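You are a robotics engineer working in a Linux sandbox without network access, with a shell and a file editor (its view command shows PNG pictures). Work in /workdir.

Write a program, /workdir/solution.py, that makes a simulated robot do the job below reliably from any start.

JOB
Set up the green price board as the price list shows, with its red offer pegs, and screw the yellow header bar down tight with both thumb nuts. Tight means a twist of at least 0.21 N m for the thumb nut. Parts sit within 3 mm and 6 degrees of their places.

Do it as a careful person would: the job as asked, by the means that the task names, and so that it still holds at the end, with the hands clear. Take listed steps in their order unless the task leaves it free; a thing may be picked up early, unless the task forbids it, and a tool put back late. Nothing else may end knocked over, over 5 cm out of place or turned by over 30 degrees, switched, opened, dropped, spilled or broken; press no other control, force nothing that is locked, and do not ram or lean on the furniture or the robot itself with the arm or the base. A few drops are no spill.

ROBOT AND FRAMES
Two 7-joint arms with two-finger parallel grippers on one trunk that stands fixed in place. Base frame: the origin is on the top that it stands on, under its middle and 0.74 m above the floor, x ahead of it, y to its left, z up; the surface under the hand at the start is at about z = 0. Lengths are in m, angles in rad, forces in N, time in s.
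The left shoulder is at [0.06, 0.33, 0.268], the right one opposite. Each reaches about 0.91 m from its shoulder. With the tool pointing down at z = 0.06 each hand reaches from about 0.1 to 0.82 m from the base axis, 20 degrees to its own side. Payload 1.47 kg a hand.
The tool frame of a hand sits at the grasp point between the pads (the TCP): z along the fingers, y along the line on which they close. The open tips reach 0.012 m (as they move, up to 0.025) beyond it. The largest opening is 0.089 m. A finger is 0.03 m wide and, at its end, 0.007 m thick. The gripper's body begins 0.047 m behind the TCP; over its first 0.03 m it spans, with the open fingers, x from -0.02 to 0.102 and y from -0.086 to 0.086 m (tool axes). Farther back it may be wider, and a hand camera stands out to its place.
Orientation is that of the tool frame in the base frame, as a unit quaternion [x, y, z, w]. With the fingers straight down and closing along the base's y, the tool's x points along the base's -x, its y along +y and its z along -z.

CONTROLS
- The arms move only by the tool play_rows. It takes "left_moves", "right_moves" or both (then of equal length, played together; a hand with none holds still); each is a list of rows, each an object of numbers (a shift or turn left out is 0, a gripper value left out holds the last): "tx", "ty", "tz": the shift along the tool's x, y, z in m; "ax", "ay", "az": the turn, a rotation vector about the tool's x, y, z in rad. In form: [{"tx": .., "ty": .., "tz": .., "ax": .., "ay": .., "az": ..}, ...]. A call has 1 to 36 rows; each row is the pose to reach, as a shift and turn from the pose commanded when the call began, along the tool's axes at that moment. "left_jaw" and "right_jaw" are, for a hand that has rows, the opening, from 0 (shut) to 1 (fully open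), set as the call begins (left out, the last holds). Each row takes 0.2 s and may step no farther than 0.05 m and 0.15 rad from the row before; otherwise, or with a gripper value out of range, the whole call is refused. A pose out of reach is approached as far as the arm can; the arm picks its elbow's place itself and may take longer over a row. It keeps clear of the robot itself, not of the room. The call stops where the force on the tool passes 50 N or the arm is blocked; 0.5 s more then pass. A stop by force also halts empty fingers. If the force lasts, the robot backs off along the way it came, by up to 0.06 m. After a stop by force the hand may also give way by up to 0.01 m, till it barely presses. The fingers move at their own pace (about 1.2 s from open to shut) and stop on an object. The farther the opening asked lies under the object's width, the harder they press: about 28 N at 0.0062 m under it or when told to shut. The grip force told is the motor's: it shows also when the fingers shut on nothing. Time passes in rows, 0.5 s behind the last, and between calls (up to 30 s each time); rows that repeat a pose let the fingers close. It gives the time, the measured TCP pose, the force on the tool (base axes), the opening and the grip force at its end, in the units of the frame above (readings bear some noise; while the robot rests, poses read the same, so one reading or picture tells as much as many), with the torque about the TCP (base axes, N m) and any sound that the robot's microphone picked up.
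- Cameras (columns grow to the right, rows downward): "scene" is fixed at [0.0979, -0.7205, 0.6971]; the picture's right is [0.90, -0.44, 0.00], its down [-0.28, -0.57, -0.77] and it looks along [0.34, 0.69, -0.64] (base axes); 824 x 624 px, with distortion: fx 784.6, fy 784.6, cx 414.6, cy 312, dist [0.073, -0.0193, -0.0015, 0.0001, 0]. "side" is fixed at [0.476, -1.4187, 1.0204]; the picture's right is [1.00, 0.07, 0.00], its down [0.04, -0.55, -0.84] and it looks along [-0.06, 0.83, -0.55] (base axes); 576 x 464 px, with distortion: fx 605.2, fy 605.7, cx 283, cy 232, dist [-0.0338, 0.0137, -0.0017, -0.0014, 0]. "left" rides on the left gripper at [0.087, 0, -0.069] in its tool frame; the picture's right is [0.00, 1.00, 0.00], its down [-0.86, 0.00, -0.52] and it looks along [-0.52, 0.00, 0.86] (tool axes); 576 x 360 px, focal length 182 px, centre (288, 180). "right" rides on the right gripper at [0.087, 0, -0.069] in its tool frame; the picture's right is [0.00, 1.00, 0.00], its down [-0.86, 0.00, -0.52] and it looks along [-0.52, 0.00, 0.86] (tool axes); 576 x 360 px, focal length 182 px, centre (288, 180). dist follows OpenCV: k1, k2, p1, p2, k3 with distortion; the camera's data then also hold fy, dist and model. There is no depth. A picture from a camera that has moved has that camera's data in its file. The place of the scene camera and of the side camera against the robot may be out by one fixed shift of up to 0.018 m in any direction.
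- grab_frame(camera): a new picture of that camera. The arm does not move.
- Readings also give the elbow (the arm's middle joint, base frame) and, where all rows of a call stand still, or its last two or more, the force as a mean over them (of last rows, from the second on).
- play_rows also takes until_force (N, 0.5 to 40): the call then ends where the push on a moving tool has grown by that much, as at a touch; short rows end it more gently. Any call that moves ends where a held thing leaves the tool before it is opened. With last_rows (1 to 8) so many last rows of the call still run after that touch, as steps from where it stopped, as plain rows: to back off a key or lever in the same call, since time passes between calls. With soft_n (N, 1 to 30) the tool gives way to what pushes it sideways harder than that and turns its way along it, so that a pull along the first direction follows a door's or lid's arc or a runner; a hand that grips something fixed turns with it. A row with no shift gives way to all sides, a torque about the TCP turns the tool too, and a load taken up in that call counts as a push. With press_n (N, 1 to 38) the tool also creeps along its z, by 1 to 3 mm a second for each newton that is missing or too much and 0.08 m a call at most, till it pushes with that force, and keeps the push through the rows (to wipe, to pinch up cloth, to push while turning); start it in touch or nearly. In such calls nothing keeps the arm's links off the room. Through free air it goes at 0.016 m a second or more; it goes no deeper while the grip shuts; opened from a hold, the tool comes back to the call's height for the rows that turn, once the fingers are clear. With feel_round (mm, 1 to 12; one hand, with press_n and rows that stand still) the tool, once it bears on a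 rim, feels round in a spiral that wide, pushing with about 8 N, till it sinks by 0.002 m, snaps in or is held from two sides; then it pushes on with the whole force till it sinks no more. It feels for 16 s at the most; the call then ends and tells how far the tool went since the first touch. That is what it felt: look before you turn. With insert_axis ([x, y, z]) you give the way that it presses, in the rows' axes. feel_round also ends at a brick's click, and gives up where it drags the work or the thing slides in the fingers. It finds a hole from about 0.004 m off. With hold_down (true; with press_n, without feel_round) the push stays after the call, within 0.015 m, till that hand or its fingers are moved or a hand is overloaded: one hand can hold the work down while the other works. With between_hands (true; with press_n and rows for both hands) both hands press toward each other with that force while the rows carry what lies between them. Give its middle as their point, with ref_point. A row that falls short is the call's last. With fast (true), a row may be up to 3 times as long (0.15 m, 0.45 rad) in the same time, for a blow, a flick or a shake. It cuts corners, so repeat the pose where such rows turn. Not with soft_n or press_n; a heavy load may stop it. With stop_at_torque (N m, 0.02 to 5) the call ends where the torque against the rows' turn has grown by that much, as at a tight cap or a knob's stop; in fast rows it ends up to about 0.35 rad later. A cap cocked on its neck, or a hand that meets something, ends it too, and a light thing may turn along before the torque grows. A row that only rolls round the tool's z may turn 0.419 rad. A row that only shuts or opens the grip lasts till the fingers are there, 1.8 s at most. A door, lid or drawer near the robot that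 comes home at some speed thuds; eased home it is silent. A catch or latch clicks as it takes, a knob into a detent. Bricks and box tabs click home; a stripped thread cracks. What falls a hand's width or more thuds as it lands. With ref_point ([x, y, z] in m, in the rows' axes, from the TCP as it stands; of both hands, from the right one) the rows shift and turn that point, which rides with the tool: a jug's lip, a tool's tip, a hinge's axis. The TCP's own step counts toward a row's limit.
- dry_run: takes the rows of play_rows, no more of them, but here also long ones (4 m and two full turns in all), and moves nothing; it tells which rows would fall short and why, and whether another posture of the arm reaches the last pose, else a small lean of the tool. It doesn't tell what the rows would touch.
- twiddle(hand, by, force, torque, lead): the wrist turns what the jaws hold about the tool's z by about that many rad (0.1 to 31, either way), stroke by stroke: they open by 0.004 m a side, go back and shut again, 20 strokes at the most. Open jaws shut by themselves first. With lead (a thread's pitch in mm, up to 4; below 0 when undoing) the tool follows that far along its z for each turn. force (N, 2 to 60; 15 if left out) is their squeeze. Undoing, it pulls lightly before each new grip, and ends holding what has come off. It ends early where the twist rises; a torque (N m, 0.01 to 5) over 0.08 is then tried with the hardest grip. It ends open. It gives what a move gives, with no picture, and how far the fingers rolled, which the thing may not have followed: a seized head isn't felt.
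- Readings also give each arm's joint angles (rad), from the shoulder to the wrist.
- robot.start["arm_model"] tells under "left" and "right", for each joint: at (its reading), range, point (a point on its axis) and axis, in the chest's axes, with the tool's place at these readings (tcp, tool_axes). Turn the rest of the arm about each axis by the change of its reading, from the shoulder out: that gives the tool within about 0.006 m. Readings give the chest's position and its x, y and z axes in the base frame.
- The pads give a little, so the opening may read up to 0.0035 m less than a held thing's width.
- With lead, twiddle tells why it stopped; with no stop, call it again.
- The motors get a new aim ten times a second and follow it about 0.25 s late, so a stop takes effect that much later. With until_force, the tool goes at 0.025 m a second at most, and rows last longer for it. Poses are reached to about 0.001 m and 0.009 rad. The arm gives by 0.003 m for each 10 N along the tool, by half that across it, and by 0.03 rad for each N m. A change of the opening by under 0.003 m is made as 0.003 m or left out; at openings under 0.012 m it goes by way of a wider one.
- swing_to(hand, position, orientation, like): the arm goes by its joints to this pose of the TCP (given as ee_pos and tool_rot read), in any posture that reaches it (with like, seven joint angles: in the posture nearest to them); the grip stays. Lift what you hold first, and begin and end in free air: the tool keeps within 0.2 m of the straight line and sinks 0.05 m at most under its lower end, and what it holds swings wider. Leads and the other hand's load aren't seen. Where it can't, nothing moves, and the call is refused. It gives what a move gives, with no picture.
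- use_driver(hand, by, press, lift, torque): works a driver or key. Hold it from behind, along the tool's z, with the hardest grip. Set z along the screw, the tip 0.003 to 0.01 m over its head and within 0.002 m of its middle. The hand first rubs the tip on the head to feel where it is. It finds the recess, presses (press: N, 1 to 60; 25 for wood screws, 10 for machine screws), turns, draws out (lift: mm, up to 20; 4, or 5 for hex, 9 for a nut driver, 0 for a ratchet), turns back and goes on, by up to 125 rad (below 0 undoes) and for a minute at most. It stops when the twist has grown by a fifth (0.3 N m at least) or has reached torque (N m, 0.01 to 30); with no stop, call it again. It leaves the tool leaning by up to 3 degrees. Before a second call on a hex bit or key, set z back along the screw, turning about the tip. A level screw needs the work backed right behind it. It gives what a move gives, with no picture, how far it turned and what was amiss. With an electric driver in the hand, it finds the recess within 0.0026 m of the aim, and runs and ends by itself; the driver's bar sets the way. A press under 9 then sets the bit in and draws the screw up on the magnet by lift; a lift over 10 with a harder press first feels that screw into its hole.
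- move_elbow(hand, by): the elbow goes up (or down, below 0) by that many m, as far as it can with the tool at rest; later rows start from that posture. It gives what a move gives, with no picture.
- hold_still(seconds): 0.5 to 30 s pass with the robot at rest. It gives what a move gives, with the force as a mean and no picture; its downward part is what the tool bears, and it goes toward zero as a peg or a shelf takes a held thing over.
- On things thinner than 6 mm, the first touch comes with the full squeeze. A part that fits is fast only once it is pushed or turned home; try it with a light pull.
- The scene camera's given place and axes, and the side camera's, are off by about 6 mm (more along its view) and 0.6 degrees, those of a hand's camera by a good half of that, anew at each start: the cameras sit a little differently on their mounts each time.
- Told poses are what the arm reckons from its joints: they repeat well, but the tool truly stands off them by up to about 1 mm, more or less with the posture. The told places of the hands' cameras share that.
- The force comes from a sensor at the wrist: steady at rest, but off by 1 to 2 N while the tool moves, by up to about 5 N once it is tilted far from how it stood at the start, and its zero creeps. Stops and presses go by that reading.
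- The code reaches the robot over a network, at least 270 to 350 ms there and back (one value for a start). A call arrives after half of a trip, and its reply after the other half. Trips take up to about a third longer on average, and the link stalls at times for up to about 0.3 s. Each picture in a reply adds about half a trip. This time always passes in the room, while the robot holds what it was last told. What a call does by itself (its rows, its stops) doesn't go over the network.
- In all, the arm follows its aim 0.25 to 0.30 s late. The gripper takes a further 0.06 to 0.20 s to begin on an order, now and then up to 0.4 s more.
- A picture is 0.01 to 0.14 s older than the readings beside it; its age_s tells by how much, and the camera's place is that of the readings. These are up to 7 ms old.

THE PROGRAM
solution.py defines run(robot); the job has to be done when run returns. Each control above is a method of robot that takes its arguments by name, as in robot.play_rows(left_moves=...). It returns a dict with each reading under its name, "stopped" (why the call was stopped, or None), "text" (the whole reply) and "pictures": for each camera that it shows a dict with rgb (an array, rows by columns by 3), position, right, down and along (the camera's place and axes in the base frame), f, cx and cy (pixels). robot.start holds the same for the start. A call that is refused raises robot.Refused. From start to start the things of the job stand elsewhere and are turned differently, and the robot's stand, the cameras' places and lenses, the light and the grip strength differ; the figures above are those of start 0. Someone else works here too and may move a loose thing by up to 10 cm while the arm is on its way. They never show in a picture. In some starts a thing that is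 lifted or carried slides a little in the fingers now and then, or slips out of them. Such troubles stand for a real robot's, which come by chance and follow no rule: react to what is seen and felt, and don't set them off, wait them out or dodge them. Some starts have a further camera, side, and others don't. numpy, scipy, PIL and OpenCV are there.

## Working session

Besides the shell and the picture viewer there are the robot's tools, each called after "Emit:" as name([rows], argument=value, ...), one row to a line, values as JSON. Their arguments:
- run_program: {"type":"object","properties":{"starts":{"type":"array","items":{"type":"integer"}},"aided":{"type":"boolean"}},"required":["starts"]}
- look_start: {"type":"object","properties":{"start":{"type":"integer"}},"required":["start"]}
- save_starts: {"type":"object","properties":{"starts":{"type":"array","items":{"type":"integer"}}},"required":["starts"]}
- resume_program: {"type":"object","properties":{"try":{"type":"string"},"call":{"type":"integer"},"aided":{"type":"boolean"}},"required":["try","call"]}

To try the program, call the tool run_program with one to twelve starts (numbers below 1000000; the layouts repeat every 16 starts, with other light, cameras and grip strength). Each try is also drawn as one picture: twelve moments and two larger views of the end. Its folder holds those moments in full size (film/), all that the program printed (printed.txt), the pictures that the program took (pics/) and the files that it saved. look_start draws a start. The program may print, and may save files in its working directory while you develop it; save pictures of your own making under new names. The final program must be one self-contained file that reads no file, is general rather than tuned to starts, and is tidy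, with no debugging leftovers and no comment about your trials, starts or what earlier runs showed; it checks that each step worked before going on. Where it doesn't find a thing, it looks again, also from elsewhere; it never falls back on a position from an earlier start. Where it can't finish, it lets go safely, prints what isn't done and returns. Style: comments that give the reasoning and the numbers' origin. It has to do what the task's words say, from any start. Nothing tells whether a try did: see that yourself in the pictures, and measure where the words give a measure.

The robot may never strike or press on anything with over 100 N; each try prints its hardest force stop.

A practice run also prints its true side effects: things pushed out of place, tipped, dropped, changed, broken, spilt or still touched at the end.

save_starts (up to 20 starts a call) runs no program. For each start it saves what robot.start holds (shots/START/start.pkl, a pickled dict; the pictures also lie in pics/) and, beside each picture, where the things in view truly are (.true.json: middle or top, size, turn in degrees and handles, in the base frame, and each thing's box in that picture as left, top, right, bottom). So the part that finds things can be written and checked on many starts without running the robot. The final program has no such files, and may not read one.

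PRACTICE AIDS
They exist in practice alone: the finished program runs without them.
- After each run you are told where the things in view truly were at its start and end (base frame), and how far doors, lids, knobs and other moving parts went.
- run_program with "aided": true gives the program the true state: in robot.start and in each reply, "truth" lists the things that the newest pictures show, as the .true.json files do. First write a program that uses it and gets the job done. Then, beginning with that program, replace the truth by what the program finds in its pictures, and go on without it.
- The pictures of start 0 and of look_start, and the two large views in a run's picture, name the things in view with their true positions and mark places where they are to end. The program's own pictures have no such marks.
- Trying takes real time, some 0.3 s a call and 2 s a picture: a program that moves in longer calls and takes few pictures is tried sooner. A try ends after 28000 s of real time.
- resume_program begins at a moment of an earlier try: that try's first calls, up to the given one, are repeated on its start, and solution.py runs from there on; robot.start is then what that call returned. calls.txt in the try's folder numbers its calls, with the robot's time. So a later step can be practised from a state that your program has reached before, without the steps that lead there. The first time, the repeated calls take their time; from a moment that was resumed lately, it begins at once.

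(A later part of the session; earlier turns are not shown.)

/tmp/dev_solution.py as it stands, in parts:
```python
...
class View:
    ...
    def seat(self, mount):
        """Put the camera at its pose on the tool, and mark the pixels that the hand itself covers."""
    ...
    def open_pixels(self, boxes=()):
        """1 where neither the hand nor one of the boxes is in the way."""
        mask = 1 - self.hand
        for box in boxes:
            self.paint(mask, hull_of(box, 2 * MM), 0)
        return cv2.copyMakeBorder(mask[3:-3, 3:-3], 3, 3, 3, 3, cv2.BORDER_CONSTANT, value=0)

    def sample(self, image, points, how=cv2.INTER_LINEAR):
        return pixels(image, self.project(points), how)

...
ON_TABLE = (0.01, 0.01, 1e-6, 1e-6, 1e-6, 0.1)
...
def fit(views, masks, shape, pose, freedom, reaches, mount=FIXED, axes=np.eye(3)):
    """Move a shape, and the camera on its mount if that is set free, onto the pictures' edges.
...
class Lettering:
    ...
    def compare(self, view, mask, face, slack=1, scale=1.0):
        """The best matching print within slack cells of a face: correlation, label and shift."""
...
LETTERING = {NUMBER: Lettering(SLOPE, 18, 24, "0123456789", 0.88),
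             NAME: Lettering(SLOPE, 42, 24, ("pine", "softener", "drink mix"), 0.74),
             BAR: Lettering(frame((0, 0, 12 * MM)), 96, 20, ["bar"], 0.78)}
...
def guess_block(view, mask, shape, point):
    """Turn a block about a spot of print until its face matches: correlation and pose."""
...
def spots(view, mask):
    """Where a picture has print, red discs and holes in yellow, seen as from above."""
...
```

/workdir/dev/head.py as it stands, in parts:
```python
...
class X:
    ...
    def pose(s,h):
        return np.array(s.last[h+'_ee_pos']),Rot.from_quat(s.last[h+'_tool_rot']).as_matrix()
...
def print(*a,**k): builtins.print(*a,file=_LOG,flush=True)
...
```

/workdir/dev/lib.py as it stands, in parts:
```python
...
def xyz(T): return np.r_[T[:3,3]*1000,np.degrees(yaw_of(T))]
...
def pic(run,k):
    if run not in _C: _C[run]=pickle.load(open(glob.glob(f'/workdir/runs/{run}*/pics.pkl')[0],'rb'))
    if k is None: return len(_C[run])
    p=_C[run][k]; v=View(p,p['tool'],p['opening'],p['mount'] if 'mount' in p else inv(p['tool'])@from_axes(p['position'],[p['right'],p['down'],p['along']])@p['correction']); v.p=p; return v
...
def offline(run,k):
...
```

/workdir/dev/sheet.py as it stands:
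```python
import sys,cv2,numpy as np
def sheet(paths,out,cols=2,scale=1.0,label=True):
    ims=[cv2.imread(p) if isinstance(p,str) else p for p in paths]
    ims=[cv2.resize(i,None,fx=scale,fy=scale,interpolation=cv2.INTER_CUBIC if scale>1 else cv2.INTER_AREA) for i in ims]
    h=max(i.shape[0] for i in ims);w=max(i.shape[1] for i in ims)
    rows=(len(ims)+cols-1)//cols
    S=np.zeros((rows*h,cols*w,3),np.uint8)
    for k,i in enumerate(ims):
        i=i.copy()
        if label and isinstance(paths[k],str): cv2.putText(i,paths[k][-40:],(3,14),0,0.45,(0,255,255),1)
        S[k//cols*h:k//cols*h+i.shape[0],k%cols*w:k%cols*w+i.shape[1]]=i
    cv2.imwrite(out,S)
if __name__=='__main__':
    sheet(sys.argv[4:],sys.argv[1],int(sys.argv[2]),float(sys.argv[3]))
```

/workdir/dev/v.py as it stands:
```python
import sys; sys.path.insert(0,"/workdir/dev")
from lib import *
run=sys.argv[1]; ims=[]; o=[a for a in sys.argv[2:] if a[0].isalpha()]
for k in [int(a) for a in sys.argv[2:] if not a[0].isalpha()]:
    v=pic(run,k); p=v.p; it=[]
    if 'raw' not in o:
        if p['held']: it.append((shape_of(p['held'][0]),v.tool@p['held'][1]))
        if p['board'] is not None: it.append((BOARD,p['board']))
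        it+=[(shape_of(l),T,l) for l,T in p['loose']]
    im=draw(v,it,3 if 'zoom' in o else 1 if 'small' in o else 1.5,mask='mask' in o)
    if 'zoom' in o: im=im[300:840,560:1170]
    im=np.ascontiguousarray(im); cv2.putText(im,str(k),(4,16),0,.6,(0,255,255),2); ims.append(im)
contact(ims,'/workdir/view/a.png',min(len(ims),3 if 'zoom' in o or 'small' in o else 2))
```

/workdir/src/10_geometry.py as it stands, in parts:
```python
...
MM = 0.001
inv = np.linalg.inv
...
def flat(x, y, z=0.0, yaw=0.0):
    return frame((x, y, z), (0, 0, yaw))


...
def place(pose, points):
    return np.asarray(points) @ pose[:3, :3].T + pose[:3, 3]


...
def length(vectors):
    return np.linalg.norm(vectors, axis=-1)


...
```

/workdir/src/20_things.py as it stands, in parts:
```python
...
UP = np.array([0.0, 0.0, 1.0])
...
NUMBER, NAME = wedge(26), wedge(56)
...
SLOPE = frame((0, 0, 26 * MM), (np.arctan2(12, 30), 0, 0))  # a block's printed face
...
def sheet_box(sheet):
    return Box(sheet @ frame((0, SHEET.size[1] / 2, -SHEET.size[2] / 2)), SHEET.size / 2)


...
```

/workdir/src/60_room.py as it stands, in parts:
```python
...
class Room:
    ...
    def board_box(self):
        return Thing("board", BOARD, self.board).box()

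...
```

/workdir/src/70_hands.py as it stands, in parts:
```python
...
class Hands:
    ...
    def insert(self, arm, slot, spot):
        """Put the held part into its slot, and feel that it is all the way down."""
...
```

```bash
cd /workdir && for s in 58 61 62 63 60; do echo == $s; grep -B7 -A6 "^TROUBLE" runs/029_start$s/log.txt | grep -v "^  check" | cut -c1-240; tail -1 runs/029_start$s/log.txt; done; echo == 57; grep -B7 -A3 "did not close" runs/029_start57/log.txt | cut -c1-200; grep -h "tight" runs/029*/log.txt | cut -c1-200
```

```text
== 58
  in hand [-0.5 -0.1 -0. ] -0.0 0.75 | [-1.2 -0.2  0.5] -0.4 0.95 | [-1.3 -0.3  0.5] -1.1 0.96 |
  press [0.1, 0.4, -0.0, -0.4] [-1.2 -0.5 -5.1]
plan 5 right [471.5, 138.2, -0.0, -79.8] grip [0.0, 0.0, 35.0, -0.0] -1.00 to [50.0, -30.0, 11.0, -0.0] 6.4 t 473.1 
#33  close look True [-0.2, 0.1, 0.0, 0.7]
  grip 0.03 [0.3, -0.4, 0.1, 0.1]
#34  board [-0.2, 0.2, -0.0, -0.1] 0.96 166
  in hand [-1.3 -0.   0. ] -0.0 0.79 | [-1.7 -0.2  0.3] -0.3 0.99 | [-1.7 -0.2  0.3] -0.6 0.96 |
TROUBLE Trouble the fingers do not fit at the place of the 5 [313.5, -104.1, 104.3, -92.4]
  set down [0.6, 0.0, -0.2, 0.1]
plan 5 left [284.0, 98.0, 0.0, -135.0] grip [0.0, 0.0, 35.0, 180.0] -1.00 to [50.0, -30.0, 11.0, -0.0] 2.9 t 318.2 
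#35  close look True [-1.8, 0.6, 0.0, -0.4]
  grip 0.03 [0.3, -0.4, 0.1, 0.0]
#36  board [0.4, 0.8, 0.0, 0.2] 0.98 260
  in hand [-0.7 -0.5 -0. ] -0.0 0.80 | [-1.4 -0.4  0.4] -0.3 0.94 | [-1.5 -0.4  0.4] -0.3 0.95 |
real 1610 cpu 176
== 61
  dry run left hand would fall short: row 7, 8, 9, 10, 11, 12, 13, 14, 15, 16, 17, 18, 19, 20 (row 7: joint 6 at its end (1 is at the shoulder); short by 0.006 m and 0.122 rad; another posture of the arm reaches the last pose)
  dry run left hand would fall short: row 6, 7, 8, 9, 10, 11, 12, 13, 14, 15, 16, 17, 18, 19, 20 (row 6: joint 6 at its end (1 is at the shoulder); short by 0.01 m and 0.192 rad; another posture of the arm reaches the last pose)
  dry run left hand would fall short: row 3, 4, 5, 6, 7, 8, 9, 10, 11, 12, 13, 14, 15, 16, 17, 18, 19, 20 (row 3: joint 6 at its end (1 is at the shoulder); short by 0.01 m and 0.0 rad; another posture of the arm reaches the last pose)
  no route left [288.3, -167.9, 130.2, -29.9] [378.4, -167.9, 220.0, 120.0]
hunt 9 [333.4 -90.    0. ] 5 0.85 [325.6, -98.5, 24.8, -96.7] [-0.   0.4 -0.9]
plan 2 left [286.3, 1.2, 0.0, -43.6] grip [0.0, 0.0, 35.0, 180.0] -1.00 to [19.0, 22.0, 11.0, -0.0] 1.5 t 708.1 
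#52  close look True [0.1, -2.0, 0.0, -1.0]
TROUBLE Trouble the fingers do not fit round the 2 [286.9, 1.4, 100.0, 136.2]
  dry run left hand would fall short: row 13, 14, 15, 16, 17, 18, 19, 20 (row 13: joint 6, 7 at its end (1 is at the shoulder); short by 0.017 m and 0.087 rad; another posture of the arm reaches the last pose)
  dry run left hand would fall short: row 14, 15, 16, 17, 18, 19, 20 (row 14: joint 6, 7 at its end (1 is at the shoulder); short by 0.021 m and 0.14 rad; another posture of the arm reaches the last pose)
  dry run left hand would fall short: row 13, 14, 15, 16, 17, 18, 19, 20 (row 13: joint 6, 7 at its end (1 is at the shoulder); short by 0.014 m and 0.087 rad; another posture of the arm reaches the last pose)
  dry run left hand would fall short: row 12, 13, 14, 15, 16, 17, 18, 19, 20 (row 12: joint 6, 7 at its end (1 is at the shoulder); short by 0.008 m and 0.052 rad; another posture of the arm reaches the last pose)
  dry run left hand would fall short: row 13, 14, 15, 16, 17, 18, 19, 20 (row 13: joint 6, 7 at its end (1 is at the shoulder); short by 0.038 m and 0.262 rad; another posture of the arm reaches the last pose)
  no route left [286.4, 1.1, 110.0, 136.2] [230.0, 500.0, 350.0, -45.0]
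--
  grip 0.0299 [0.1, 0.6, -0.0, -0.2]
  dry run right hand would fall short: row 16, 17, 18 (row 16: joint 6, 7 at its end (1 is at the shoulder); short by 0.004 m and 0.052 rad; another posture of the arm reaches the last pose)
  dry run right hand would fall short: row 16, 17, 18, 19, 20 (row 16: joint 6, 7 at its end (1 is at the shoulder); short by 0.007 m and 0.105 rad; another posture of the arm reaches the last pose)
  dry run right hand would fall short: row 18, 19, 20 (row 18: joint 6, 7 at its end (1 is at the shoulder); short by 0.004 m and 0.07 rad; another posture of the arm reaches the last pose)
  dry run right hand would fall short: row 16, 17, 18, 19, 20 (row 16: joint 6, 7 at its end (1 is at the shoulder); short by 0.008 m and 0.122 rad; another posture of the arm reaches the last pose)
  dry run right hand would fall short: row 13, 14, 15, 16, 17, 18, 19, 20 (row 13: joint 6, 7 at its end (1 is at the shoulder); short by 0.007 m and 0.07 rad; another posture of the arm reaches the last pose)
  no route right [367.7, -45.6, 100.1, -44.9] [392.0, 86.8, 105.0, 174.0]
TROUBLE Trouble there is no way to the place of the 9 [367.8, -45.7, 100.2, -44.8]
  set down [0.4, 0.1, -0.1, -0.0]
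  dry run right hand would fall short: row 13, 14, 15, 16, 17, 18, 19, 20 (row 13: joint 6, 7 at its end (1 is at the shoulder); short by 0.006 m and 0.035 rad; another posture of the arm reaches the last pose)
  dry run right hand would fall short: row 15, 16, 17, 18, 19, 20 (row 15: joint 6, 7 at its end (1 is at the shoulder); short by 0.028 m and 0.209 rad; another posture of the arm reaches the last pose)
  dry run right hand would fall short: row 13, 14, 15, 16, 17, 18, 19, 20 (row 13: joint 6, 7 at its end (1 is at the shoulder); short by 0.005 m and 0.035 rad; another posture of the arm reaches the last pose)
  dry run right hand would fall short: row 13, 14, 15, 16, 17, 18, 19, 20 (row 13: joint 6, 7 at its end (1 is at the shoulder); short by 0.022 m and 0.122 rad; another posture of the arm reaches the last pose)
  dry run right hand would fall short: row 13, 14, 15, 16, 17, 18, 19, 20 (row 13: joint 6, 7 at its end (1 is at the shoulder); short by 0.015 m and 0.105 rad; another posture of the arm reaches the last pose)
real 2029 cpu 264
== 62
#21  board [0.1, -0.4, 0.0, 0.0] 0.95 296
  in hand [ 0.2 -0.1  0. ] 0.0 0.85 | [-0.3 -0.2  0.1] -0.6 1.00 | [-0.6 -0.1  0.2] -0.9 0.98 |
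  press [0.0, -0.4, -0.6, 0.3] [-1.6  1.4 -4.9]
plan 4 left [367.5, 180.0, 0.0, -102.4] grip [0.0, 0.0, 35.0, 180.0] -1.00 to [19.0, -82.0, 11.0, -0.0] 2.2 t 311.3 
#22  close look True [0.6, 0.1, 0.0, 0.3]
  grip 0.03 [0.1, -0.1, -0.1, 0.1]
#23  board [-0.5, 1.6, 0.0, -0.1] 0.56 335
TROUBLE BoardTrouble the board is not where it was [308.3, -20.0, 106.3, 87.1]
  set down [0.3, -0.2, 0.1, -0.2]
#24#25#26#27  board [0.7, -1.3, 0.0, -0.2] 0.94 1947
real 1495 cpu 146
== 63
  grip 0.0299 [0.0, -0.5, 0.2, 0.0]
#35  board [0.7, -0.3, 0.0, 0.1] 0.97 197
  in hand [0.1 0.3 0. ] 0.0 0.73 | [-1.1  0.   0.9] -0.7 0.96 | [-1.1  0.1  0.8] -0.9 0.96 |
  press [0.5, 0.3, -0.1, 0.1] [-1.8 -1.4 -6.3]
plan 5 left [500.1, 243.1, 0.0, -88.8] grip [0.0, 0.0, 35.0, 180.0] -1.00 to [50.0, -30.0, 11.0, -0.0] 9.8 t 608.0 
  crowded 11 16
#36  close look True [0.5, 1.2, -0.0, 0.0]
TROUBLE Trouble the fingers do not fit round the 5 [499.8, 242.6, 100.2, 91.1]
  crowded 1 33
plan 5 right [501.3, 242.7, 0.0, -88.8] grip [-0.0, -5.4, 33.2, 90.0] -0.97 to [236.0, 2.0, 0.0, 135.0] 5.2 t 113.1 SHIFT 1.0>1.0
  crowded 1 54
#37  close look True [0.5, 0.9, 0.0, 0.5]
  grip 0.0261 [0.2, 0.0, -0.1, -0.3]
  set down [0.7, 0.0, -0.4, 0.0]
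--
  in hand [-0.6 -0.   0. ] -0.0 0.86 | [-0.9 -0.   0. ] -0.3 0.89 | [-1. -0.  0.] -0.4 0.89 |
  press [-0.7, -0.0, 0.3, -0.2] [ 1.6 -1.5 -5.9]
plan 0 right [493.2, 190.2, 0.0, -103.0] grip [-0.0, -10.5, 31.1, 90.0] -0.87 to [236.0, 2.0, 0.0, 180.0] 16.7 t 718.9 SHIFT 1.0>1.0
  crowded 1 7
#40  close look True [0.0, -0.0, 0.0, -0.0]
  grip 0.0261 [-0.2, 0.1, 0.2, -0.3]
  stopped stopped in row 5 (right hand): the held thing left the tool; the commanded pose is now the measured one
TROUBLE Slipped the 0 slipped out of the fingers [463.7, 197.2, 96.0, -13.2]
  crowded 2 49
#41#42#43#44hunt 0 [473.6 194.9   0. ] 4 0.88 [476.6, 199.4, 0.0, -93.5] [-0.  0.  1.]
plan 0 right [477.6, 198.7, -0.0, -93.4] grip [0.0, 0.0, 35.0, -0.0] -1.00 to [50.0, 22.0, 11.0, -0.0] 14.9 t 803.9 
  crowded 3 8
#45  close look True [-1.0, -0.9, 0.0, 0.0]
  grip 0.0299 [0.2, -0.3, -0.5, 0.1]
--
  press [-0.6, 0.6, 0.2, 0.3] [ 1.5 -1.9 -6.1]
plan peg right [354.0, -217.1, -0.0, -0.0] grip [0.0, 0.0, 34.6, -90.0] -1.00 to [83.0, -82.0, 11.0, -90.0] 3.4 t 920.8 
#53  confirm peg 0.57 51 [354.0, -217.1, -0.0, -0.0]
  close look True [0.0, 0.0, 0.0, -0.0]
  grip 0.0188 [-0.6, 0.2, -0.2, 0.2]
#54  board [-0.5, -0.1, -0.0, -0.1] 1.00 195
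  in hand [-0.  -0.2  0. ] 0.0 0.47 | [ 0.  -0.2  2.1] 0.0 0.53 | [ 0.  -0.2  2.1] 0.0 0.53 |
TROUBLE Trouble the peg is not in the hand as it should be [283.3, 91.6, 105.4, 10.3]
  set down [0.2, 0.4, -0.1, 0.2]
plan peg left [236.0, 2.0, 0.0, -0.0] grip [0.0, 0.0, 34.6, 120.0] -1.00 to [83.0, -82.0, 11.0, 60.0] 3.3 t 790.9 
#55  close look True [-11.2, -11.2, -0.0, 0.0]
plan peg left [224.8, -9.2, -0.0, 0.0] grip [0.0, 0.0, 34.6, 120.0] -1.00 to [83.0, -82.0, 11.0, 60.0] 2.3 t 989.6 
#56  close look True [0.3, 0.3, -0.0, 0.0]
  grip 0.0188 [0.2, 0.5, 0.1, 0.1]
real 1743 cpu 216
== 60
#48  close look True [0.1, 0.6, 0.0, -0.0]
  grip 0.0188 [-0.2, -0.0, 0.1, -0.0]
  set down [0.7, -0.4, 0.1, 0.1]
plan peg left [332.0, -130.0, 0.0, -0.0] grip [0.0, 0.0, 34.6, 120.0] -1.00 to [83.0, 22.0, 11.0, 60.0] 2.2 t 857.9 
#49  close look True [1.3, -0.8, -0.0, 0.0]
  grip 0.0188 [-0.0, -0.6, -0.2, -0.2]
  stopped stopped in row 3 (left hand): the held thing left the tool; the commanded pose is now the measured one
TROUBLE Slipped the peg slipped out of the fingers [339.5, -97.4, 100.3, 140.8]
#50#51#52#53#54#55hunt peg [339.6 -97.5   0. ] 6 0.85 [348.9, -131.9, 9.8, -19.4] [-1.  0.  0.]
plan peg right [177.5, -267.1, -0.0, -0.0] grip [8.3, 4.8, 36.5, -150.0] -0.87 to [296.0, -130.0, 0.0, -30.0] 1.8 t 914.3 SHIFT 1.0>1.0
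#56  close look True [0.2, 0.9, -0.0, 0.0]
  grip 0.0188 [0.0, -0.1, 0.0, 0.1]
  set down [0.0, -0.3, -0.1, -0.1]
plan peg right [296.0, -130.0, 0.0, -0.0] grip [0.0, 0.0, 34.6, -150.0] -1.00 to [83.0, 22.0, 11.0, -30.0] 1.7 t 956.8 
--
#74search right [ 160. -240.  200.] ['6', '8', 'nut', 'nut']
#75search right [ 560. -320.  200.] ['6', '8', 'bar', 'nut', 'nut']
plan bar right [600.9, -294.6, 0.0, -177.2] grip [0.0, 0.0, 28.0, -0.0] -1.00 to [0.0, 87.0, 18.0, -0.0] 2.9 t 1182.1 
#76  close look True [0.7, 0.3, 0.0, 0.2]
  grip 0.03 [-0.7, 0.1, 0.1, 0.1]
  stopped stopped in row 5 (right hand): the held thing left the tool; the commanded pose is now the measured one
TROUBLE Slipped the bar slipped out of the fingers [600.7, -294.6, 92.2, -177.0]
#77#78#79hunt bar [ 601.3 -294.6    0. ] 3 0.93 [600.8, -297.4, 0.0, -176.4] [-0.  0.  1.]
plan bar right [600.7, -297.2, 0.0, -176.3] grip [0.0, 0.0, 28.0, -0.0] -1.00 to [0.0, 87.0, 18.0, -0.0] 2.9 t 1232.2 
#80  close look True [0.5, 0.6, -0.0, -0.2]
  grip 0.03 [0.2, -0.0, -0.1, 0.3]
#81  board [0.1, 0.5, -0.0, 0.1] 1.00 45
  in hand [ 0.3  0.1 -0. ] -0.0 0.96 | [ 1.1  0.1 -1. ] 0.0 0.96 | [ 1.1  0.1 -1. ] -0.0 0.93 |
real 1941 cpu 240
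== 57
plan 7 right [254.2, 288.4, -0.0, -127.8] grip [0.0, 5.4, 33.2, -90.0] -0.97 to [332.0, -10.0, 0.0, -0.0] 2.0 t 470.8 SHIFT 1.0>1.0
#34  close look True [-1.2, 0.9, 0.0, 3.4]
  grip 0.0261 [-0.2, -0.3, -0.3, -0.0]
  set down [0.1, 0.4, 0.2, -0.0]
plan 7 right [332.0, -10.0, 0.0, -0.0] grip [0.0, 0.0, 35.0, 180.0] -1.00 to [19.0, -30.0, 11.0, -0.0] 2.4 t 511.6 
#35  close look True [0.2, 0.4, 0.0, -0.2]
  grip False [1.1, -0.6, -13.4, 0.1]
TROUBLE Trouble the fingers did not close on the 7 [330.8, -10.3, 99.9, 179.5]
#36#37#38#39#40hunt 7 [332.2  -9.6   0. ] 5 0.85 [332.2, -9.4, 0.0, -0.6] [-0.  0.  1.]
plan pine right [323.2, -68.1, 0.0, -81.7] grip [0.0, 0.0, 35.0, -0.0] -1.00 to [-62.0, 22.0, 11.0, -0.0] 1.7 t 561.2 
#41  close look True [-0.2, -0.2, 0.0, -0.4]
  tight 0.3 [0.14, 0.19, 0.17, 0.2, 0.23, 0.29, 0.31] [358.7, 115.6, 59.8, 24.4]
  tight 0.3 [0.09, 0.12, 0.12, 0.05, 0.03, 0.16, 0.15, 0.26, 0.26, 0.29, 0.3] [429.5, -139.2, 59.7, -22.1]
  tight 0.3 [0.08, 0.15, 0.14, 0.11, 0.09, 0.06, 0.12, 0.21, 0.19, 0.24, 0.28, 0.32] [436.0, 20.8, 59.8, -24.6]
  tight 0.3 [0.12, 0.17, 0.19, 0.14, 0.23, 0.26, 0.36] [257.9, 94.3, 59.2, 31.2]
  tight 0.3 [0.05, 0.0, 0.05, 0.08, 0.13, 0.17, 0.22, 0.3] [267.4, -64.9, 60.2, 3.2]
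  tight 0.3 [0.16, 0.2, 0.2, 0.26, 0.35] [439.7, 251.9, 59.9, -75.9]
  tight 0.3 [0.04, 0.19, 0.17, 0.25, 0.24, 0.3] [280.6, 268.6, 60.6, -61.6]
  tight 0.3 [0.1, 0.12, 0.13, 0.2, 0.17, 0.23, 0.29, 0.34] [472.8, -89.6, 60.1, -79.9]
  tight 0.3 [0.08, 0.06, 0.12, 0.17, 0.18, 0.2, 0.25, 0.25, 0.3] [479.6, 70.3, 59.5, -22.5]
  tight 0.3 [0.04, 0.05, 0.08, 0.08, 0.06, 0.02, 0.08, 0.12, 0.13, 0.2, 0.24, 0.23, 0.29, 0.31] [315.4, -73.0, 60.2, -106.6]
  tight 0.3 [0.08, 0.18, 0.25, 0.3] [471.9, -47.4, 60.2, -75.8]
```

```bash
cd /workdir && grep -v "^  check\|^  press\|^  stroke\|^  in hand\|^  board\|^  grip\|close look True" runs/029_start61/log.txt | cut -c1-175 | awk '/dry run/{n++; if(n>1) next} !/dry run/{n=0} {print}' | sed -n 1,90p; grep -c . runs/029_start61/calls.txt; grep -n "move_elbow" runs/029*/calls.txt | cut -c1-150 | head -20
```

```text
#0#1#2#3#4#5#6#7#8#9#10calibrate right 5 [350.5, 173.9, 0.0, -5.9] 0.97 [ 0.2  5.7 11.1] [-1.5  0.2  3.5]
#11#12#13#14#15calibrate left 5 [351.2, 172.8, 0.0, -6.0] 0.95 [ 2.1 -1.7 -3.8] [-4.2 -2.5  4.3]
  confirm 4 0.65 82 [409.8, 323.7, 0.0, -79.1]
list p120ps175d349p [526.9, 162.5, 1.1, -89.3] ['0', '1', '1', '2', '3', '4', '5', '6', '7', '8', '9', 'bar', 'drink mix', 'nut', 'peg', 'peg', 'softener'] []
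plan 3 left [273.1, 447.8, -0.0, -121.8] grip [0.0, 0.0, 35.0, -0.0] -1.00 to [-12.0, -82.0, 11.0, -0.0] 2.5 t 145.6 
#17  board [-0.1, 0.1, -0.0, -0.2] 0.96 514
plan 4 left [408.6, 324.7, 0.0, -80.1] grip [0.0, 0.0, 35.0, 180.0] -1.00 to [19.0, -82.0, 11.0, -0.0] 2.3 t 219.2 
#19  board [0.2, -0.1, 0.0, 0.3] 0.82 480
  stopped stopped in row 2 (left hand): it sank and bears again, or is held from two sides; the commanded pose is now the measured one
  feel [-1.0, -0.4, -0.1, -0.1] [ 0.1 -0.1  0.1]
plan 1 left [347.1, 324.8, 0.0, -72.9] grip [0.0, 0.0, 35.0, 180.0] -1.00 to [-12.0, -30.0, 11.0, -0.0] 2.4 t 255.2 
#21  board [-0.1, 0.2, 0.0, -0.0] 0.98 387
  stopped stopped in row 2 (left hand): it sank and bears again, or is held from two sides; the commanded pose is now the measured one
  feel [-0.3, -0.5, -0.2, -0.2] [-0.5 -0.3 -0.3]
plan 5 left [457.1, 427.7, 0.0, -93.9] grip [0.0, 0.0, 35.0, 180.0] -1.00 to [50.0, -30.0, 11.0, -0.0] 2.5 t 289.0 
  crowded 1 15
#23  board [0.0, 0.1, 0.0, -0.1] 0.97 335
plan 7 left [282.4, 332.4, 0.0, -83.2] grip [0.0, 0.0, 35.0, 180.0] -1.00 to [19.0, -30.0, 11.0, -0.0] 2.7 t 322.5 
  crowded 1 10
#25  board [0.2, -0.1, 0.0, 0.1] 0.79 335
plan 1 left [393.2, 401.7, 0.0, -79.7] grip [0.0, 0.0, 35.0, 180.0] -1.00 to [-12.0, 22.0, 11.0, -0.0] 5.8 t 352.6 
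  crowded 2 10
#27  board [0.0, -0.1, 0.0, 0.1] 0.98 320
plan 0 left [474.5, 340.4, 0.0, -92.3] grip [0.0, 0.0, 35.0, 180.0] -1.00 to [50.0, 22.0, 11.0, -0.0] 7.7 t 384.6 
  crowded 2 11
  crowded 1 15
#29  board [-0.1, 0.3, 0.0, -0.0] 0.99 313
plan drink mix left [179.9, 67.1, 0.0, -62.6] grip [0.0, 0.0, 35.0, 180.0] -1.00 to [-62.0, -82.0, 11.0, -0.0] 13.1 t 420.7 
#31  board [-0.1, -0.1, 0.0, 0.2] 0.96 236
plan softener left [421.4, -19.7, 0.0, -101.3] grip [0.0, 0.0, 35.0, 180.0] -1.00 to [-62.0, -30.0, 11.0, -0.0] 25.8 t 451.4 
  crowded 3 12
#33  board [-0.3, 0.1, 0.0, -0.2] 0.96 163
plan 9 left [240.0, 377.8, -0.0, -86.6] grip [0.0, 5.4, 33.2, -90.0] -0.97 to [332.0, -22.0, 0.0, -135.0] 1.5 t 482.8 SHIFT 1.0>1.0
  set down [-3.1, 0.7, -25.2, 0.1]
#35#36#37#38#39hunt 9 [332. -22.   0.] 5 0.92 [327.8, -87.8, 24.4, -110.6] [-0.   0.4 -0.9]
plan 2 left [166.3, 331.4, -0.0, -102.3] grip [0.0, 10.5, 31.1, -90.0] -0.87 to [332.0, -22.0, 0.0, -135.0] 3.2 t 541.7 SHIFT 1.0>1.0
  set down [-8.1, -0.4, -24.4, -0.1]
#41#42#43#44#45hunt 2 [332. -22.   0.] 5 0.82 [321.8, -44.2, 13.1, -73.0] [-1. -0.  0.]
plan 2 left [321.8, -44.2, 13.1, -73.0] grip [-21.8, 0.0, 29.1, 180.0] -0.71 to [284.0, 2.0, 0.0, -45.0] 6.3 t 615.8 SHIFT 0.0>1.0
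#46  confirm 9 0.31 127 [327.8, -87.8, 24.4, -110.6]
  set down [2.4, 0.8, 0.4, 0.1]
#47#48  dry run left hand would fall short: row 5, 6, 7, 8 (row 5: joint 6, 7 at its end (1 is at the shoulder); short by 0.012 m and 0.14 rad; another posture of the arm reac
  no route left [378.3, -12.0, 170.0, 150.1] [288.4, -12.0, 130.0, -150.0]
#49  dry run left hand would fall short: row 12, 13, 14, 15, 16, 17, 18, 19, 20 (row 12: joint 6, 7 at its end (1 is at the shoulder); short by 0.003 m and 0.087 rad; another 
  no route left [288.4, -12.2, 130.1, 30.0] [243.4, -90.0, 170.0, -90.0]
#50#51  dry run left hand would fall short: row 4, 5, 6, 7, 8 (row 4: the arm is stretched; short by 0.013 m and 0.122 rad; another posture of the arm reaches the last pose)
  no route left [288.3, -167.9, 130.2, -29.9] [378.4, -167.9, 170.0, 30.0]
  dry run left hand would fall short: row 9, 10, 11, 12, 13, 14, 15, 16, 17, 18, 19, 20 (row 9: joint 6 at its end (1 is at the shoulder); short by 0.004 m and 0.14 rad; anoth
  no route left [288.3, -167.9, 130.2, -29.9] [378.4, -167.9, 170.0, -150.0]
  dry run left hand would fall short: row 8, 9, 10, 11, 12, 13, 14, 15, 16, 17, 18, 19 (row 8: joint 6 at its end (1 is at the shoulder); short by 0.002 m and 0.07 rad; anothe
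  no route left [288.3, -167.9, 130.2, -29.9] [378.4, -167.9, 170.0, 120.0]
  dry run left hand would fall short: row 3, 4, 5, 6, 7, 8 (row 3: joint 6 at its end (1 is at the shoulder); short by 0.006 m and 0.052 rad; another posture of the arm reache
  no route left [288.3, -167.9, 130.2, -29.9] [378.4, -167.9, 220.0, 30.0]
  dry run left hand would fall short: row 8, 9, 10, 11, 12, 13, 14, 15, 16, 17, 18, 19, 20 (row 8: joint 6 at its end (1 is at the shoulder); short by 0.009 m and 0.279 rad; a
  no route left [288.3, -167.9, 130.2, -29.9] [378.4, -167.9, 220.0, -150.0]
  dry run left hand would fall short: row 7, 8, 9, 10, 11, 12, 13, 14, 15, 16, 17, 18, 19 (row 7: joint 6 at its end (1 is at the shoulder); short by 0.004 m and 0.07 rad; ano
  no route left [288.3, -167.9, 130.2, -29.9] [378.4, -167.9, 220.0, 120.0]
hunt 9 [333.4 -90.    0. ] 5 0.85 [325.6, -98.5, 24.8, -96.7] [-0.   0.4 -0.9]
plan 2 left [286.3, 1.2, 0.0, -43.6] grip [0.0, 0.0, 35.0, 180.0] -1.00 to [19.0, 22.0, 11.0, -0.0] 1.5 t 708.1 
TROUBLE Trouble the fingers do not fit round the 2 [286.9, 1.4, 100.0, 136.2]
  dry run left hand would fall short: row 13, 14, 15, 16, 17, 18, 19, 20 (row 13: joint 6, 7 at its end (1 is at the shoulder); short by 0.017 m and 0.087 rad; another posture
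  no route left [286.4, 1.1, 110.0, 136.2] [230.0, 500.0, 350.0, -45.0]
  dry run left hand would fall short: row 11, 12, 13, 14, 15, 16, 17, 18, 19, 20 (row 11: joint 6, 7 at its end (1 is at the shoulder); short by 0.008 m and 0.052 rad; another
  no route left [286.4, 1.1, 110.0, 136.2] [280.0, 500.0, 350.0, -45.0]
  dry run left hand would fall short: row 18, 19, 20 (row 18: joint 6, 7 at its end (1 is at the shoulder); short by 0.02 m and 0.244 rad; another posture of the arm reaches t
  no route left [288.5, -167.7, 130.0, -29.8] [230.0, 500.0, 350.0, -45.0]
  dry run left hand would fall short: row 18, 19, 20 (row 18: joint 6, 7 at its end (1 is at the shoulder); short by 0.036 m and 0.436 rad; another posture of the arm reaches 
  no route left [288.5, -167.7, 130.0, -29.8] [280.0, 500.0, 350.0, -45.0]
  dry run left hand would fall short: row 14, 15, 16, 17, 18, 19, 20 (row 14: joint 6, 7 at its end (1 is at the shoulder); short by 0.004 m and 0.035 rad; another posture of 
  no route left [243.4, -89.5, 169.7, 89.9] [230.0, 500.0, 350.0, -45.0]
  dry run left hand would fall short: row 13, 14, 15, 16, 17, 18, 19, 20 (row 13: joint 6, 7 at its end (1 is at the shoulder); short by 0.023 m and 0.14 rad; another posture 
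  no route left [243.4, -89.5, 169.7, 89.9] [280.0, 500.0, 350.0, -45.0]
  dry run left hand would fall short: row 17, 18, 19, 20 (row 17: joint 6, 7 at its end (1 is at the shoulder); short by 0.012 m and 0.122 rad; another posture of the arm reac
  no route left [288.2, -12.5, 130.0, 30.0] [230.0, 500.0, 350.0, -45.0]
  dry run left hand would fall short: row 16, 17, 18, 19, 20 (row 16: joint 6, 7 at its end (1 is at the shoulder); short by 0.02 m and 0.192 rad; another posture of the arm r
  no route left [288.2, -12.5, 130.0, 30.0] [280.0, 500.0, 350.0, -45.0]
  dry run left hand would fall short: row 14, 15, 16, 17, 18, 19, 20 (row 14: joint 6, 7 at its end (1 is at the shoulder); short by 0.01 m and 0.07 rad; another posture of th
  no route left [378.1, -12.1, 170.5, 150.2] [230.0, 500.0, 350.0, -45.0]
  dry run left hand would fall short: row 13, 14, 15, 16, 17, 18, 19, 20 (row 13: joint 6, 7 at its end (1 is at the shoulder); short by 0.02 m and 0.14 rad; another posture o
  no route left [378.1, -12.1, 170.5, 150.2] [280.0, 500.0, 350.0, -45.0]
  dry run left hand would fall short: row 17, 18, 19, 20 (row 17: joint 6, 7 at its end (1 is at the shoulder); short by 0.021 m and 0.192 rad; another posture of the arm reac
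  no route left [423.3, -89.6, 131.2, 89.9] [230.0, 500.0, 350.0, -45.0]
  dry run left hand would fall short: row 16, 17, 18, 19, 20 (row 16: joint 6, 7 at its end (1 is at the shoulder); short by 0.012 m and 0.105 rad; another posture of the arm 
  no route left [423.3, -89.6, 131.2, 89.9] [280.0, 500.0, 350.0, -45.0]
plan 2 right [284.9, -0.3, 0.0, -44.7] grip [0.0, 0.0, 34.0, -90.0] -1.00 to [404.0, 2.0, 0.0, -45.0] 2.0 t 116.7 SHIFT 1.0>1.0
  set down [-0.1, 0.0, -0.0, -0.1]
plan pine right [335.8, 9.0, 0.0, -68.1] grip [0.0, 0.0, 35.0, -0.0] -1.00 to [-62.0, 22.0, 11.0, -0.0] 2.1 t 853.8 
#55  board [-0.2, 0.1, -0.0, -0.0] 1.00 176
plan 2 right [404.3, 1.5, -0.0, -44.7] grip [0.0, 0.0, 35.0, 180.0] -1.00 to [19.0, 22.0, 11.0, -0.0] 2.2 t 885.2 
#57  board [-0.0, 0.2, 0.0, -0.1] 0.98 179
973
runs/029_start56/calls.txt:11:11 28.6 s move_elbow
runs/029_start56/calls.txt:20:20 42.8 s move_elbow
runs/029_start56/calls.txt:28:28 57.6 s move_elbow
runs/029_start56/calls.txt:46:46 95.9 s move_elbow
runs/029_start56/calls.txt:65:65 130.8 s move_elbow
runs/029_start56/calls.txt:70:70 137.3 s move_elbow
runs/029_start56/calls.txt:83:83 191.5 s move_elbow
runs/029_start56/calls.txt:131:131 287.9 s move_elbow
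runs/029_start56/calls.txt:197:197 419.9 s move_elbow
runs/029_start56/calls.txt:220:220 465.1 s move_elbow
runs/029_start56/calls.txt:270:270 563.2 s move_elbow
runs/029_start56/calls.txt:279:279 585.6 s move_elbow
runs/029_start56/calls.txt:285:285 600.2 s move_elbow
runs/029_start56/calls.txt:290:290 614.2 s move_elbow
runs/029_start56/calls.txt:296:296 629.9 s move_elbow
runs/029_start56/calls.txt:302:302 640.0 s move_elbow
runs/029_start56/calls.txt:313:313 656.6 s move_elbow
runs/029_start56/calls.txt:364:364 748.9 s move_elbow
runs/029_start56/calls.txt:451:451 920.4 s move_elbow
runs/029_start56/calls.txt:460:460 936.4 s move_elbow
```

```bash
cd /workdir && cat dev/z3.py; python dev/v.py 029_start63 53 54 55 40 && cp view/a.png view/b.png; python dev/v.py 029_start62 23 21
```

```text
import sys; sys.path.insert(0,"/workdir/dev")
from lib import *
ims=[]
for a in sys.argv[2:]:
    run,k=a.split(':'); v=pic(run,int(k)); p=v.p
    L=[(l,T) for l,T in p['loose']+([(p['held'][0],v.tool@p['held'][1])] if p['held'] else []) if l==sys.argv[1]]
    l,T=min(L,key=lambda e:length(e[1][:3,3]-v.eye))
    sh=shape_of(l); c=place(T,UP*sh.size[2]/2)
    for it in ([],[(sh,T)]):
        im=np.ascontiguousarray(draw(v,it,8,crop=(c,190))); cv2.putText(im,str(k),(4,16),0,.6,(0,255,255),2); ims.append(im)
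contact(ims,'/workdir/view/a.png',4)
```

View /workdir/view/b.png

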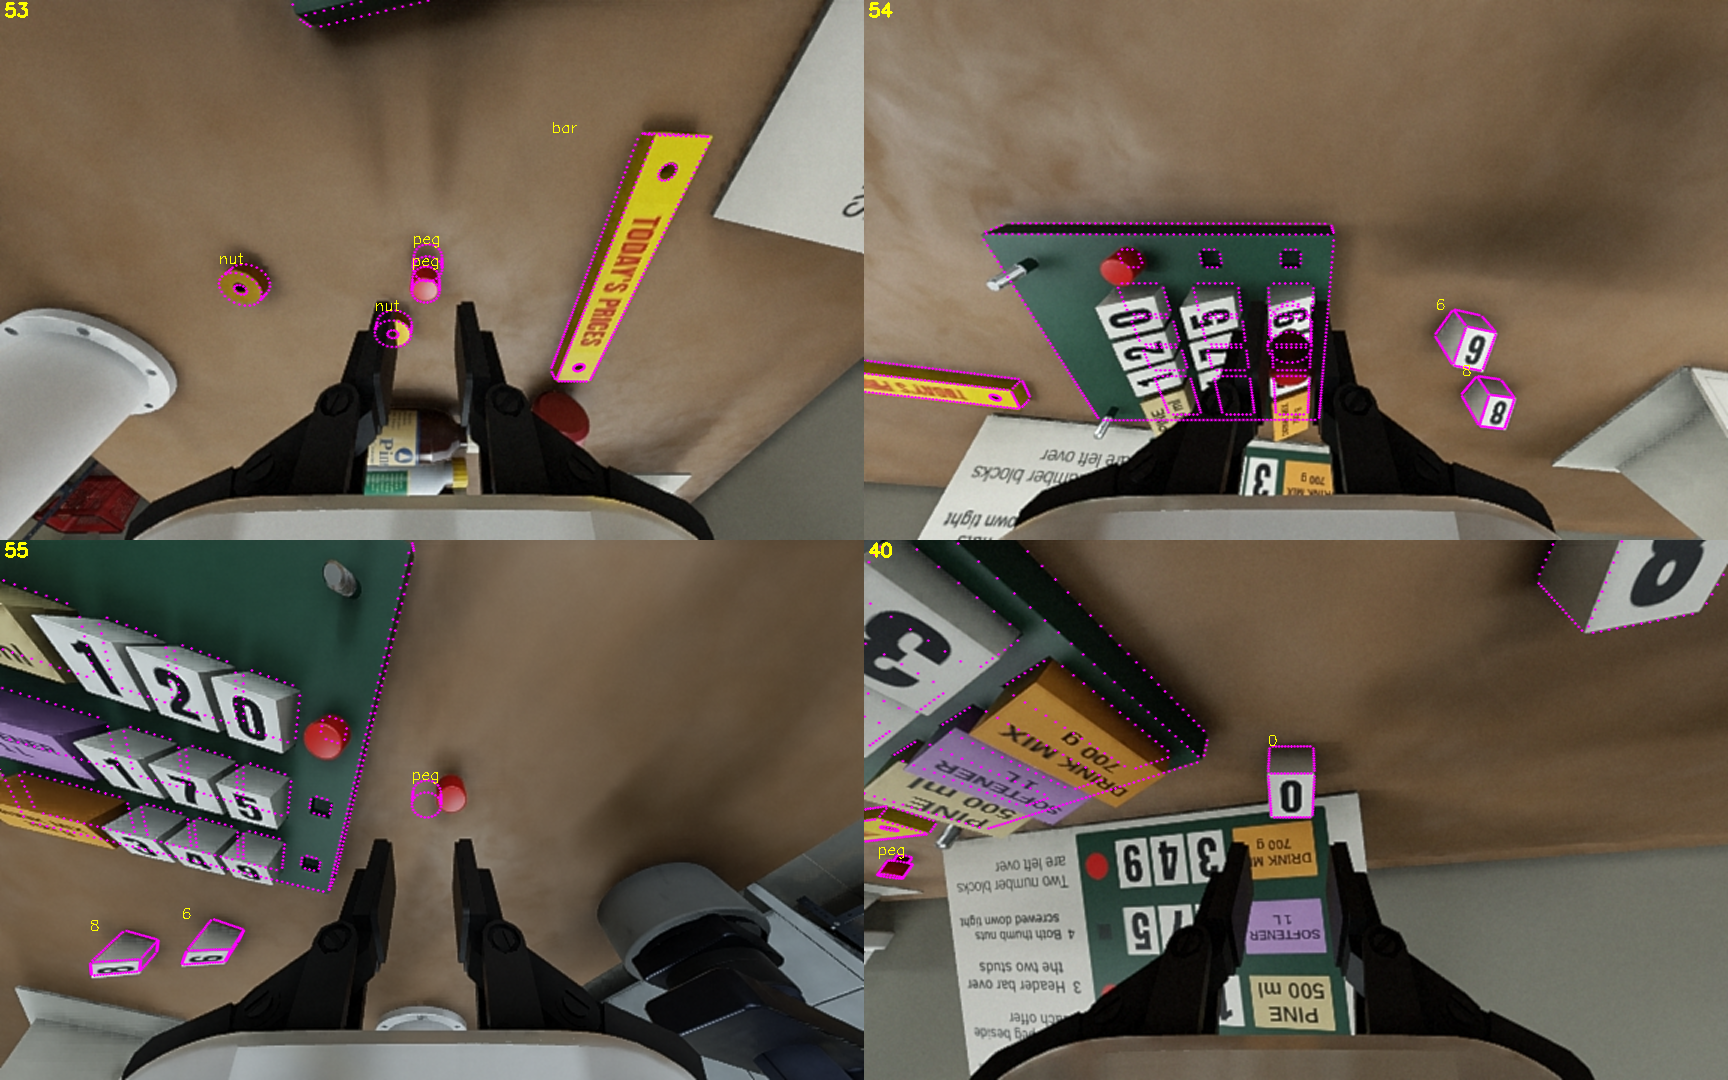

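View /workdir/view/a.png

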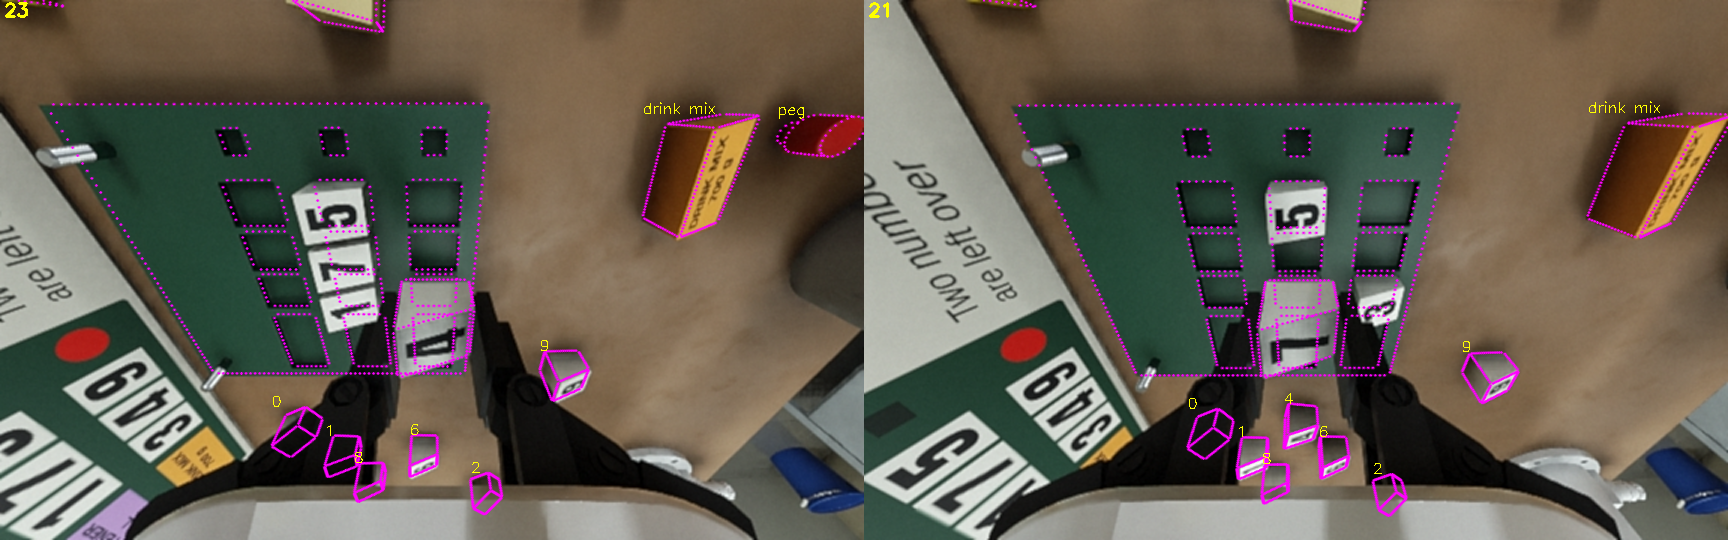

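```bash
cd /workdir && cat > dev/t_name.py <<'E'
import sys; sys.path.insert(0,'/workdir/dev')
from lib import *
for run,label,(x,y,yaw),n in (('029_start56','drink mix',(218,-165,-56),16),('029_start57','pine',(323,-64,-80),18),('029_start61','pine',(335,8,-69),16)):
    T=flat(x*MM,y*MM,0,np.radians(yaw)); p=pic(run,n).p; last={}
    for i in range(n+8): last[pic(run,i).p['cam']]=pic(run,i).p['mount']
    J=offline(run,n); R=J.room
    for k in range(n):
        v=pic(run,k); v.seat(last[v.p['cam']]); m=v.open_pixels([sheet_box(R.sheet)])
        c=place(T,UP*0.026)
        if not v.sample(m,c,0): continue
        f=fit([v],[m],NAME,T,ON_TABLE,(3,2,1.2)); s,l,_=LETTERING[NAME].compare(v,m,f.pose@SLOPE)
        pr=spots(v,m*v.open_pixels([R.board_box()]))[0]; d=length(pr-c) if len(pr) else np.array([9])
        q=pr[d.argmin()] if len(pr) else c; g=guess_block(v,m,NAME,q)
        print(run,k,'dist %.0f'%(length(v.eye-c)*1000),'true fit %.2f n%d match %.2f %s'%(f.support,f.count,s,l),'| spot',(place(inv(T),q)*1000)[:2].round(),'guess %.2f'%g[0],xyz(inv(T)@g[1]).round())
E
python dev/t_name.py
```

```text
029_start56 0 dist 651 true fit 0.98 n173 match 0.00 None | spot [-288.  197.] guess 0.18 [-286.  202.    0.   63.]
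029_start56 1 dist 454 true fit 0.96 n173 match 0.91 drink mix | spot [-25.  15.] guess 0.46 [-20.  20.   0. -19.]
029_start56 3 dist 431 true fit 0.98 n129 match 0.92 drink mix | spot [14. 16.] guess 0.45 [ 8. 19.  0. -4.]
029_start56 4 dist 388 true fit 0.83 n92 match 0.00 None | spot [-9. 13.] guess 0.40 [-4. 20.  0.  7.]
029_start56 5 dist 381 true fit 0.84 n173 match 0.92 drink mix | spot [-11.  15.] guess 0.50 [-6. 22.  0.  3.]
029_start56 6 dist 359 true fit 0.50 n173 match 0.00 None | spot [14. 15.] guess 0.31 [  9.  19.   0. -11.]
029_start56 7 dist 366 true fit 0.58 n99 match 0.00 None | spot [18. 16.] guess 0.41 [ 23.  20.   0. 135.]
029_start56 8 dist 346 true fit 0.86 n173 match 0.82 drink mix | spot [ 7. 16.] guess 0.56 [ 1. 15.  0.  0.]
029_start56 9 dist 236 true fit 0.75 n162 match 0.84 drink mix | spot [-19.  19.] guess 0.64 [-25.  25.   0. 180.]
029_start56 11 dist 357 true fit 0.83 n173 match 0.00 None | spot [-6.  6.] guess 0.42 [ -8.  11.   0. -11.]
029_start56 12 dist 364 true fit 0.97 n97 match 0.00 None | spot [-4.  8.] guess 0.27 [ -5.  13.   0. -34.]
029_start56 13 dist 344 true fit 0.98 n173 match 0.91 drink mix | spot [-7.  8.] guess 0.51 [-0. 11.  0.  0.]
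029_start56 14 dist 234 true fit 0.98 n153 match 0.91 drink mix | spot [-13.  14.] guess 0.48 [-10.  15.   0.  -4.]
029_start57 0 dist 561 true fit 0.95 n173 match 0.93 pine | spot [-178.  156.] guess 0.59 [-181.  161.    0.  155.]
029_start57 1 dist 390 true fit 0.91 n173 match 0.92 pine | spot [2. 7.] guess 0.53 [ 2. 13.  0.  1.]
029_start57 3 dist 468 true fit 0.94 n129 match 0.91 pine | spot [127.  30.] guess 0.61 [133.  34.   0.  84.]
029_start57 4 dist 356 true fit 1.00 n148 match 0.95 pine | spot [-1.  7.] guess 0.92 [ 2. -0.  0. -2.]
029_start57 7 dist 320 true fit 0.67 n111 match 0.52 pine | spot [-2.  4.] guess 0.15 [ -5.   9.   0. 110.]
029_start57 8 dist 356 true fit 0.95 n173 match 0.88 pine | spot [ 6. 12.] guess 0.52 [ 7. 15.  0.  1.]
029_start57 10 dist 282 true fit 0.89 n167 match 0.92 pine | spot [ -5. -24.] guess 0.66 [-11. -31.   0.   1.]
029_start57 11 dist 233 true fit 0.79 n167 match 0.91 pine | spot [2. 8.] guess 0.43 [ 3. 15.  0.  1.]
029_start57 12 dist 357 true fit 0.94 n173 match 0.93 pine | spot [2. 8.] guess 0.52 [ 6. 12.  0.  1.]
029_start57 13 dist 326 true fit 0.83 n107 match 0.00 None | spot [-5.  3.] guess 0.17 [ -8.   8.   0. 114.]
029_start57 14 dist 361 true fit 0.97 n173 match 0.90 pine | spot [7. 9.] guess 0.50 [ 4. 12.  0.  1.]
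029_start57 16 dist 285 true fit 0.96 n167 match 0.92 pine | spot [  0. -23.] guess 0.59 [ -6. -30.   0.   1.]
029_start57 17 dist 238 true fit 0.92 n167 match 0.93 pine | spot [3. 9.] guess 0.46 [ 5. 15.  0.  1.]
029_start61 0 dist 509 true fit 0.72 n173 match 0.87 pine | spot [-289.  128.] guess 0.13 [-293.  135.    0.  -92.]
029_start61 1 dist 366 true fit 0.68 n173 match 0.94 pine | spot [-2. 11.] guess 0.58 [-0. 15.  0.  1.]
029_start61 3 dist 516 true fit 0.81 n167 match 0.87 pine | spot [106. -91.] guess 0.62 [111. -96.   0.  80.]
029_start61 4 dist 366 true fit 0.88 n129 match 0.78 pine | spot [7. 6.] guess 0.57 [ 9. 12.  0.  2.]
029_start61 6 dist 357 true fit 0.49 n173 match 0.36 drink mix | spot [ 6. -2.] guess 0.53 [ 5.  2.  0. -2.]
029_start61 7 dist 338 true fit 0.56 n173 match -0.09 pine | spot [13. 14.] guess 0.53 [12. 18.  0.  2.]
029_start61 8 dist 339 true fit 0.95 n173 match 0.88 pine | spot [-5. 11.] guess 0.51 [ 0. 17.  0.  2.]
029_start61 9 dist 240 true fit 0.56 n165 match 0.81 pine | spot [-1.  3.] guess 0.45 [-0. 10.  0. -2.]
029_start61 10 dist 217 true fit 0.40 n129 match 0.41 drink mix | spot [2. 0.] guess 0.60 [1. 4. 0. 1.]
029_start61 11 dist 362 true fit 0.88 n173 match 0.94 pine | spot [6. 9.] guess 0.56 [ 8. 13.  0. -2.]
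029_start61 12 dist 340 true fit 0.92 n173 match 0.93 pine | spot [6. 5.] guess 0.51 [ 8. 10.  0.  2.]
029_start61 13 dist 343 true fit 0.89 n173 match 0.93 pine | spot [4. 8.] guess 0.58 [ 6. 14.  0.  2.]
029_start61 14 dist 186 true fit 0.98 n148 match 0.92 pine | spot [1. 8.] guess 0.52 [ 0. 15.  0. -2.]
029_start61 15 dist 221 true fit 0.93 n129 match 0.96 pine | spot [ 1. 10.] guess 0.60 [-1. 15.  0.  2.]
```

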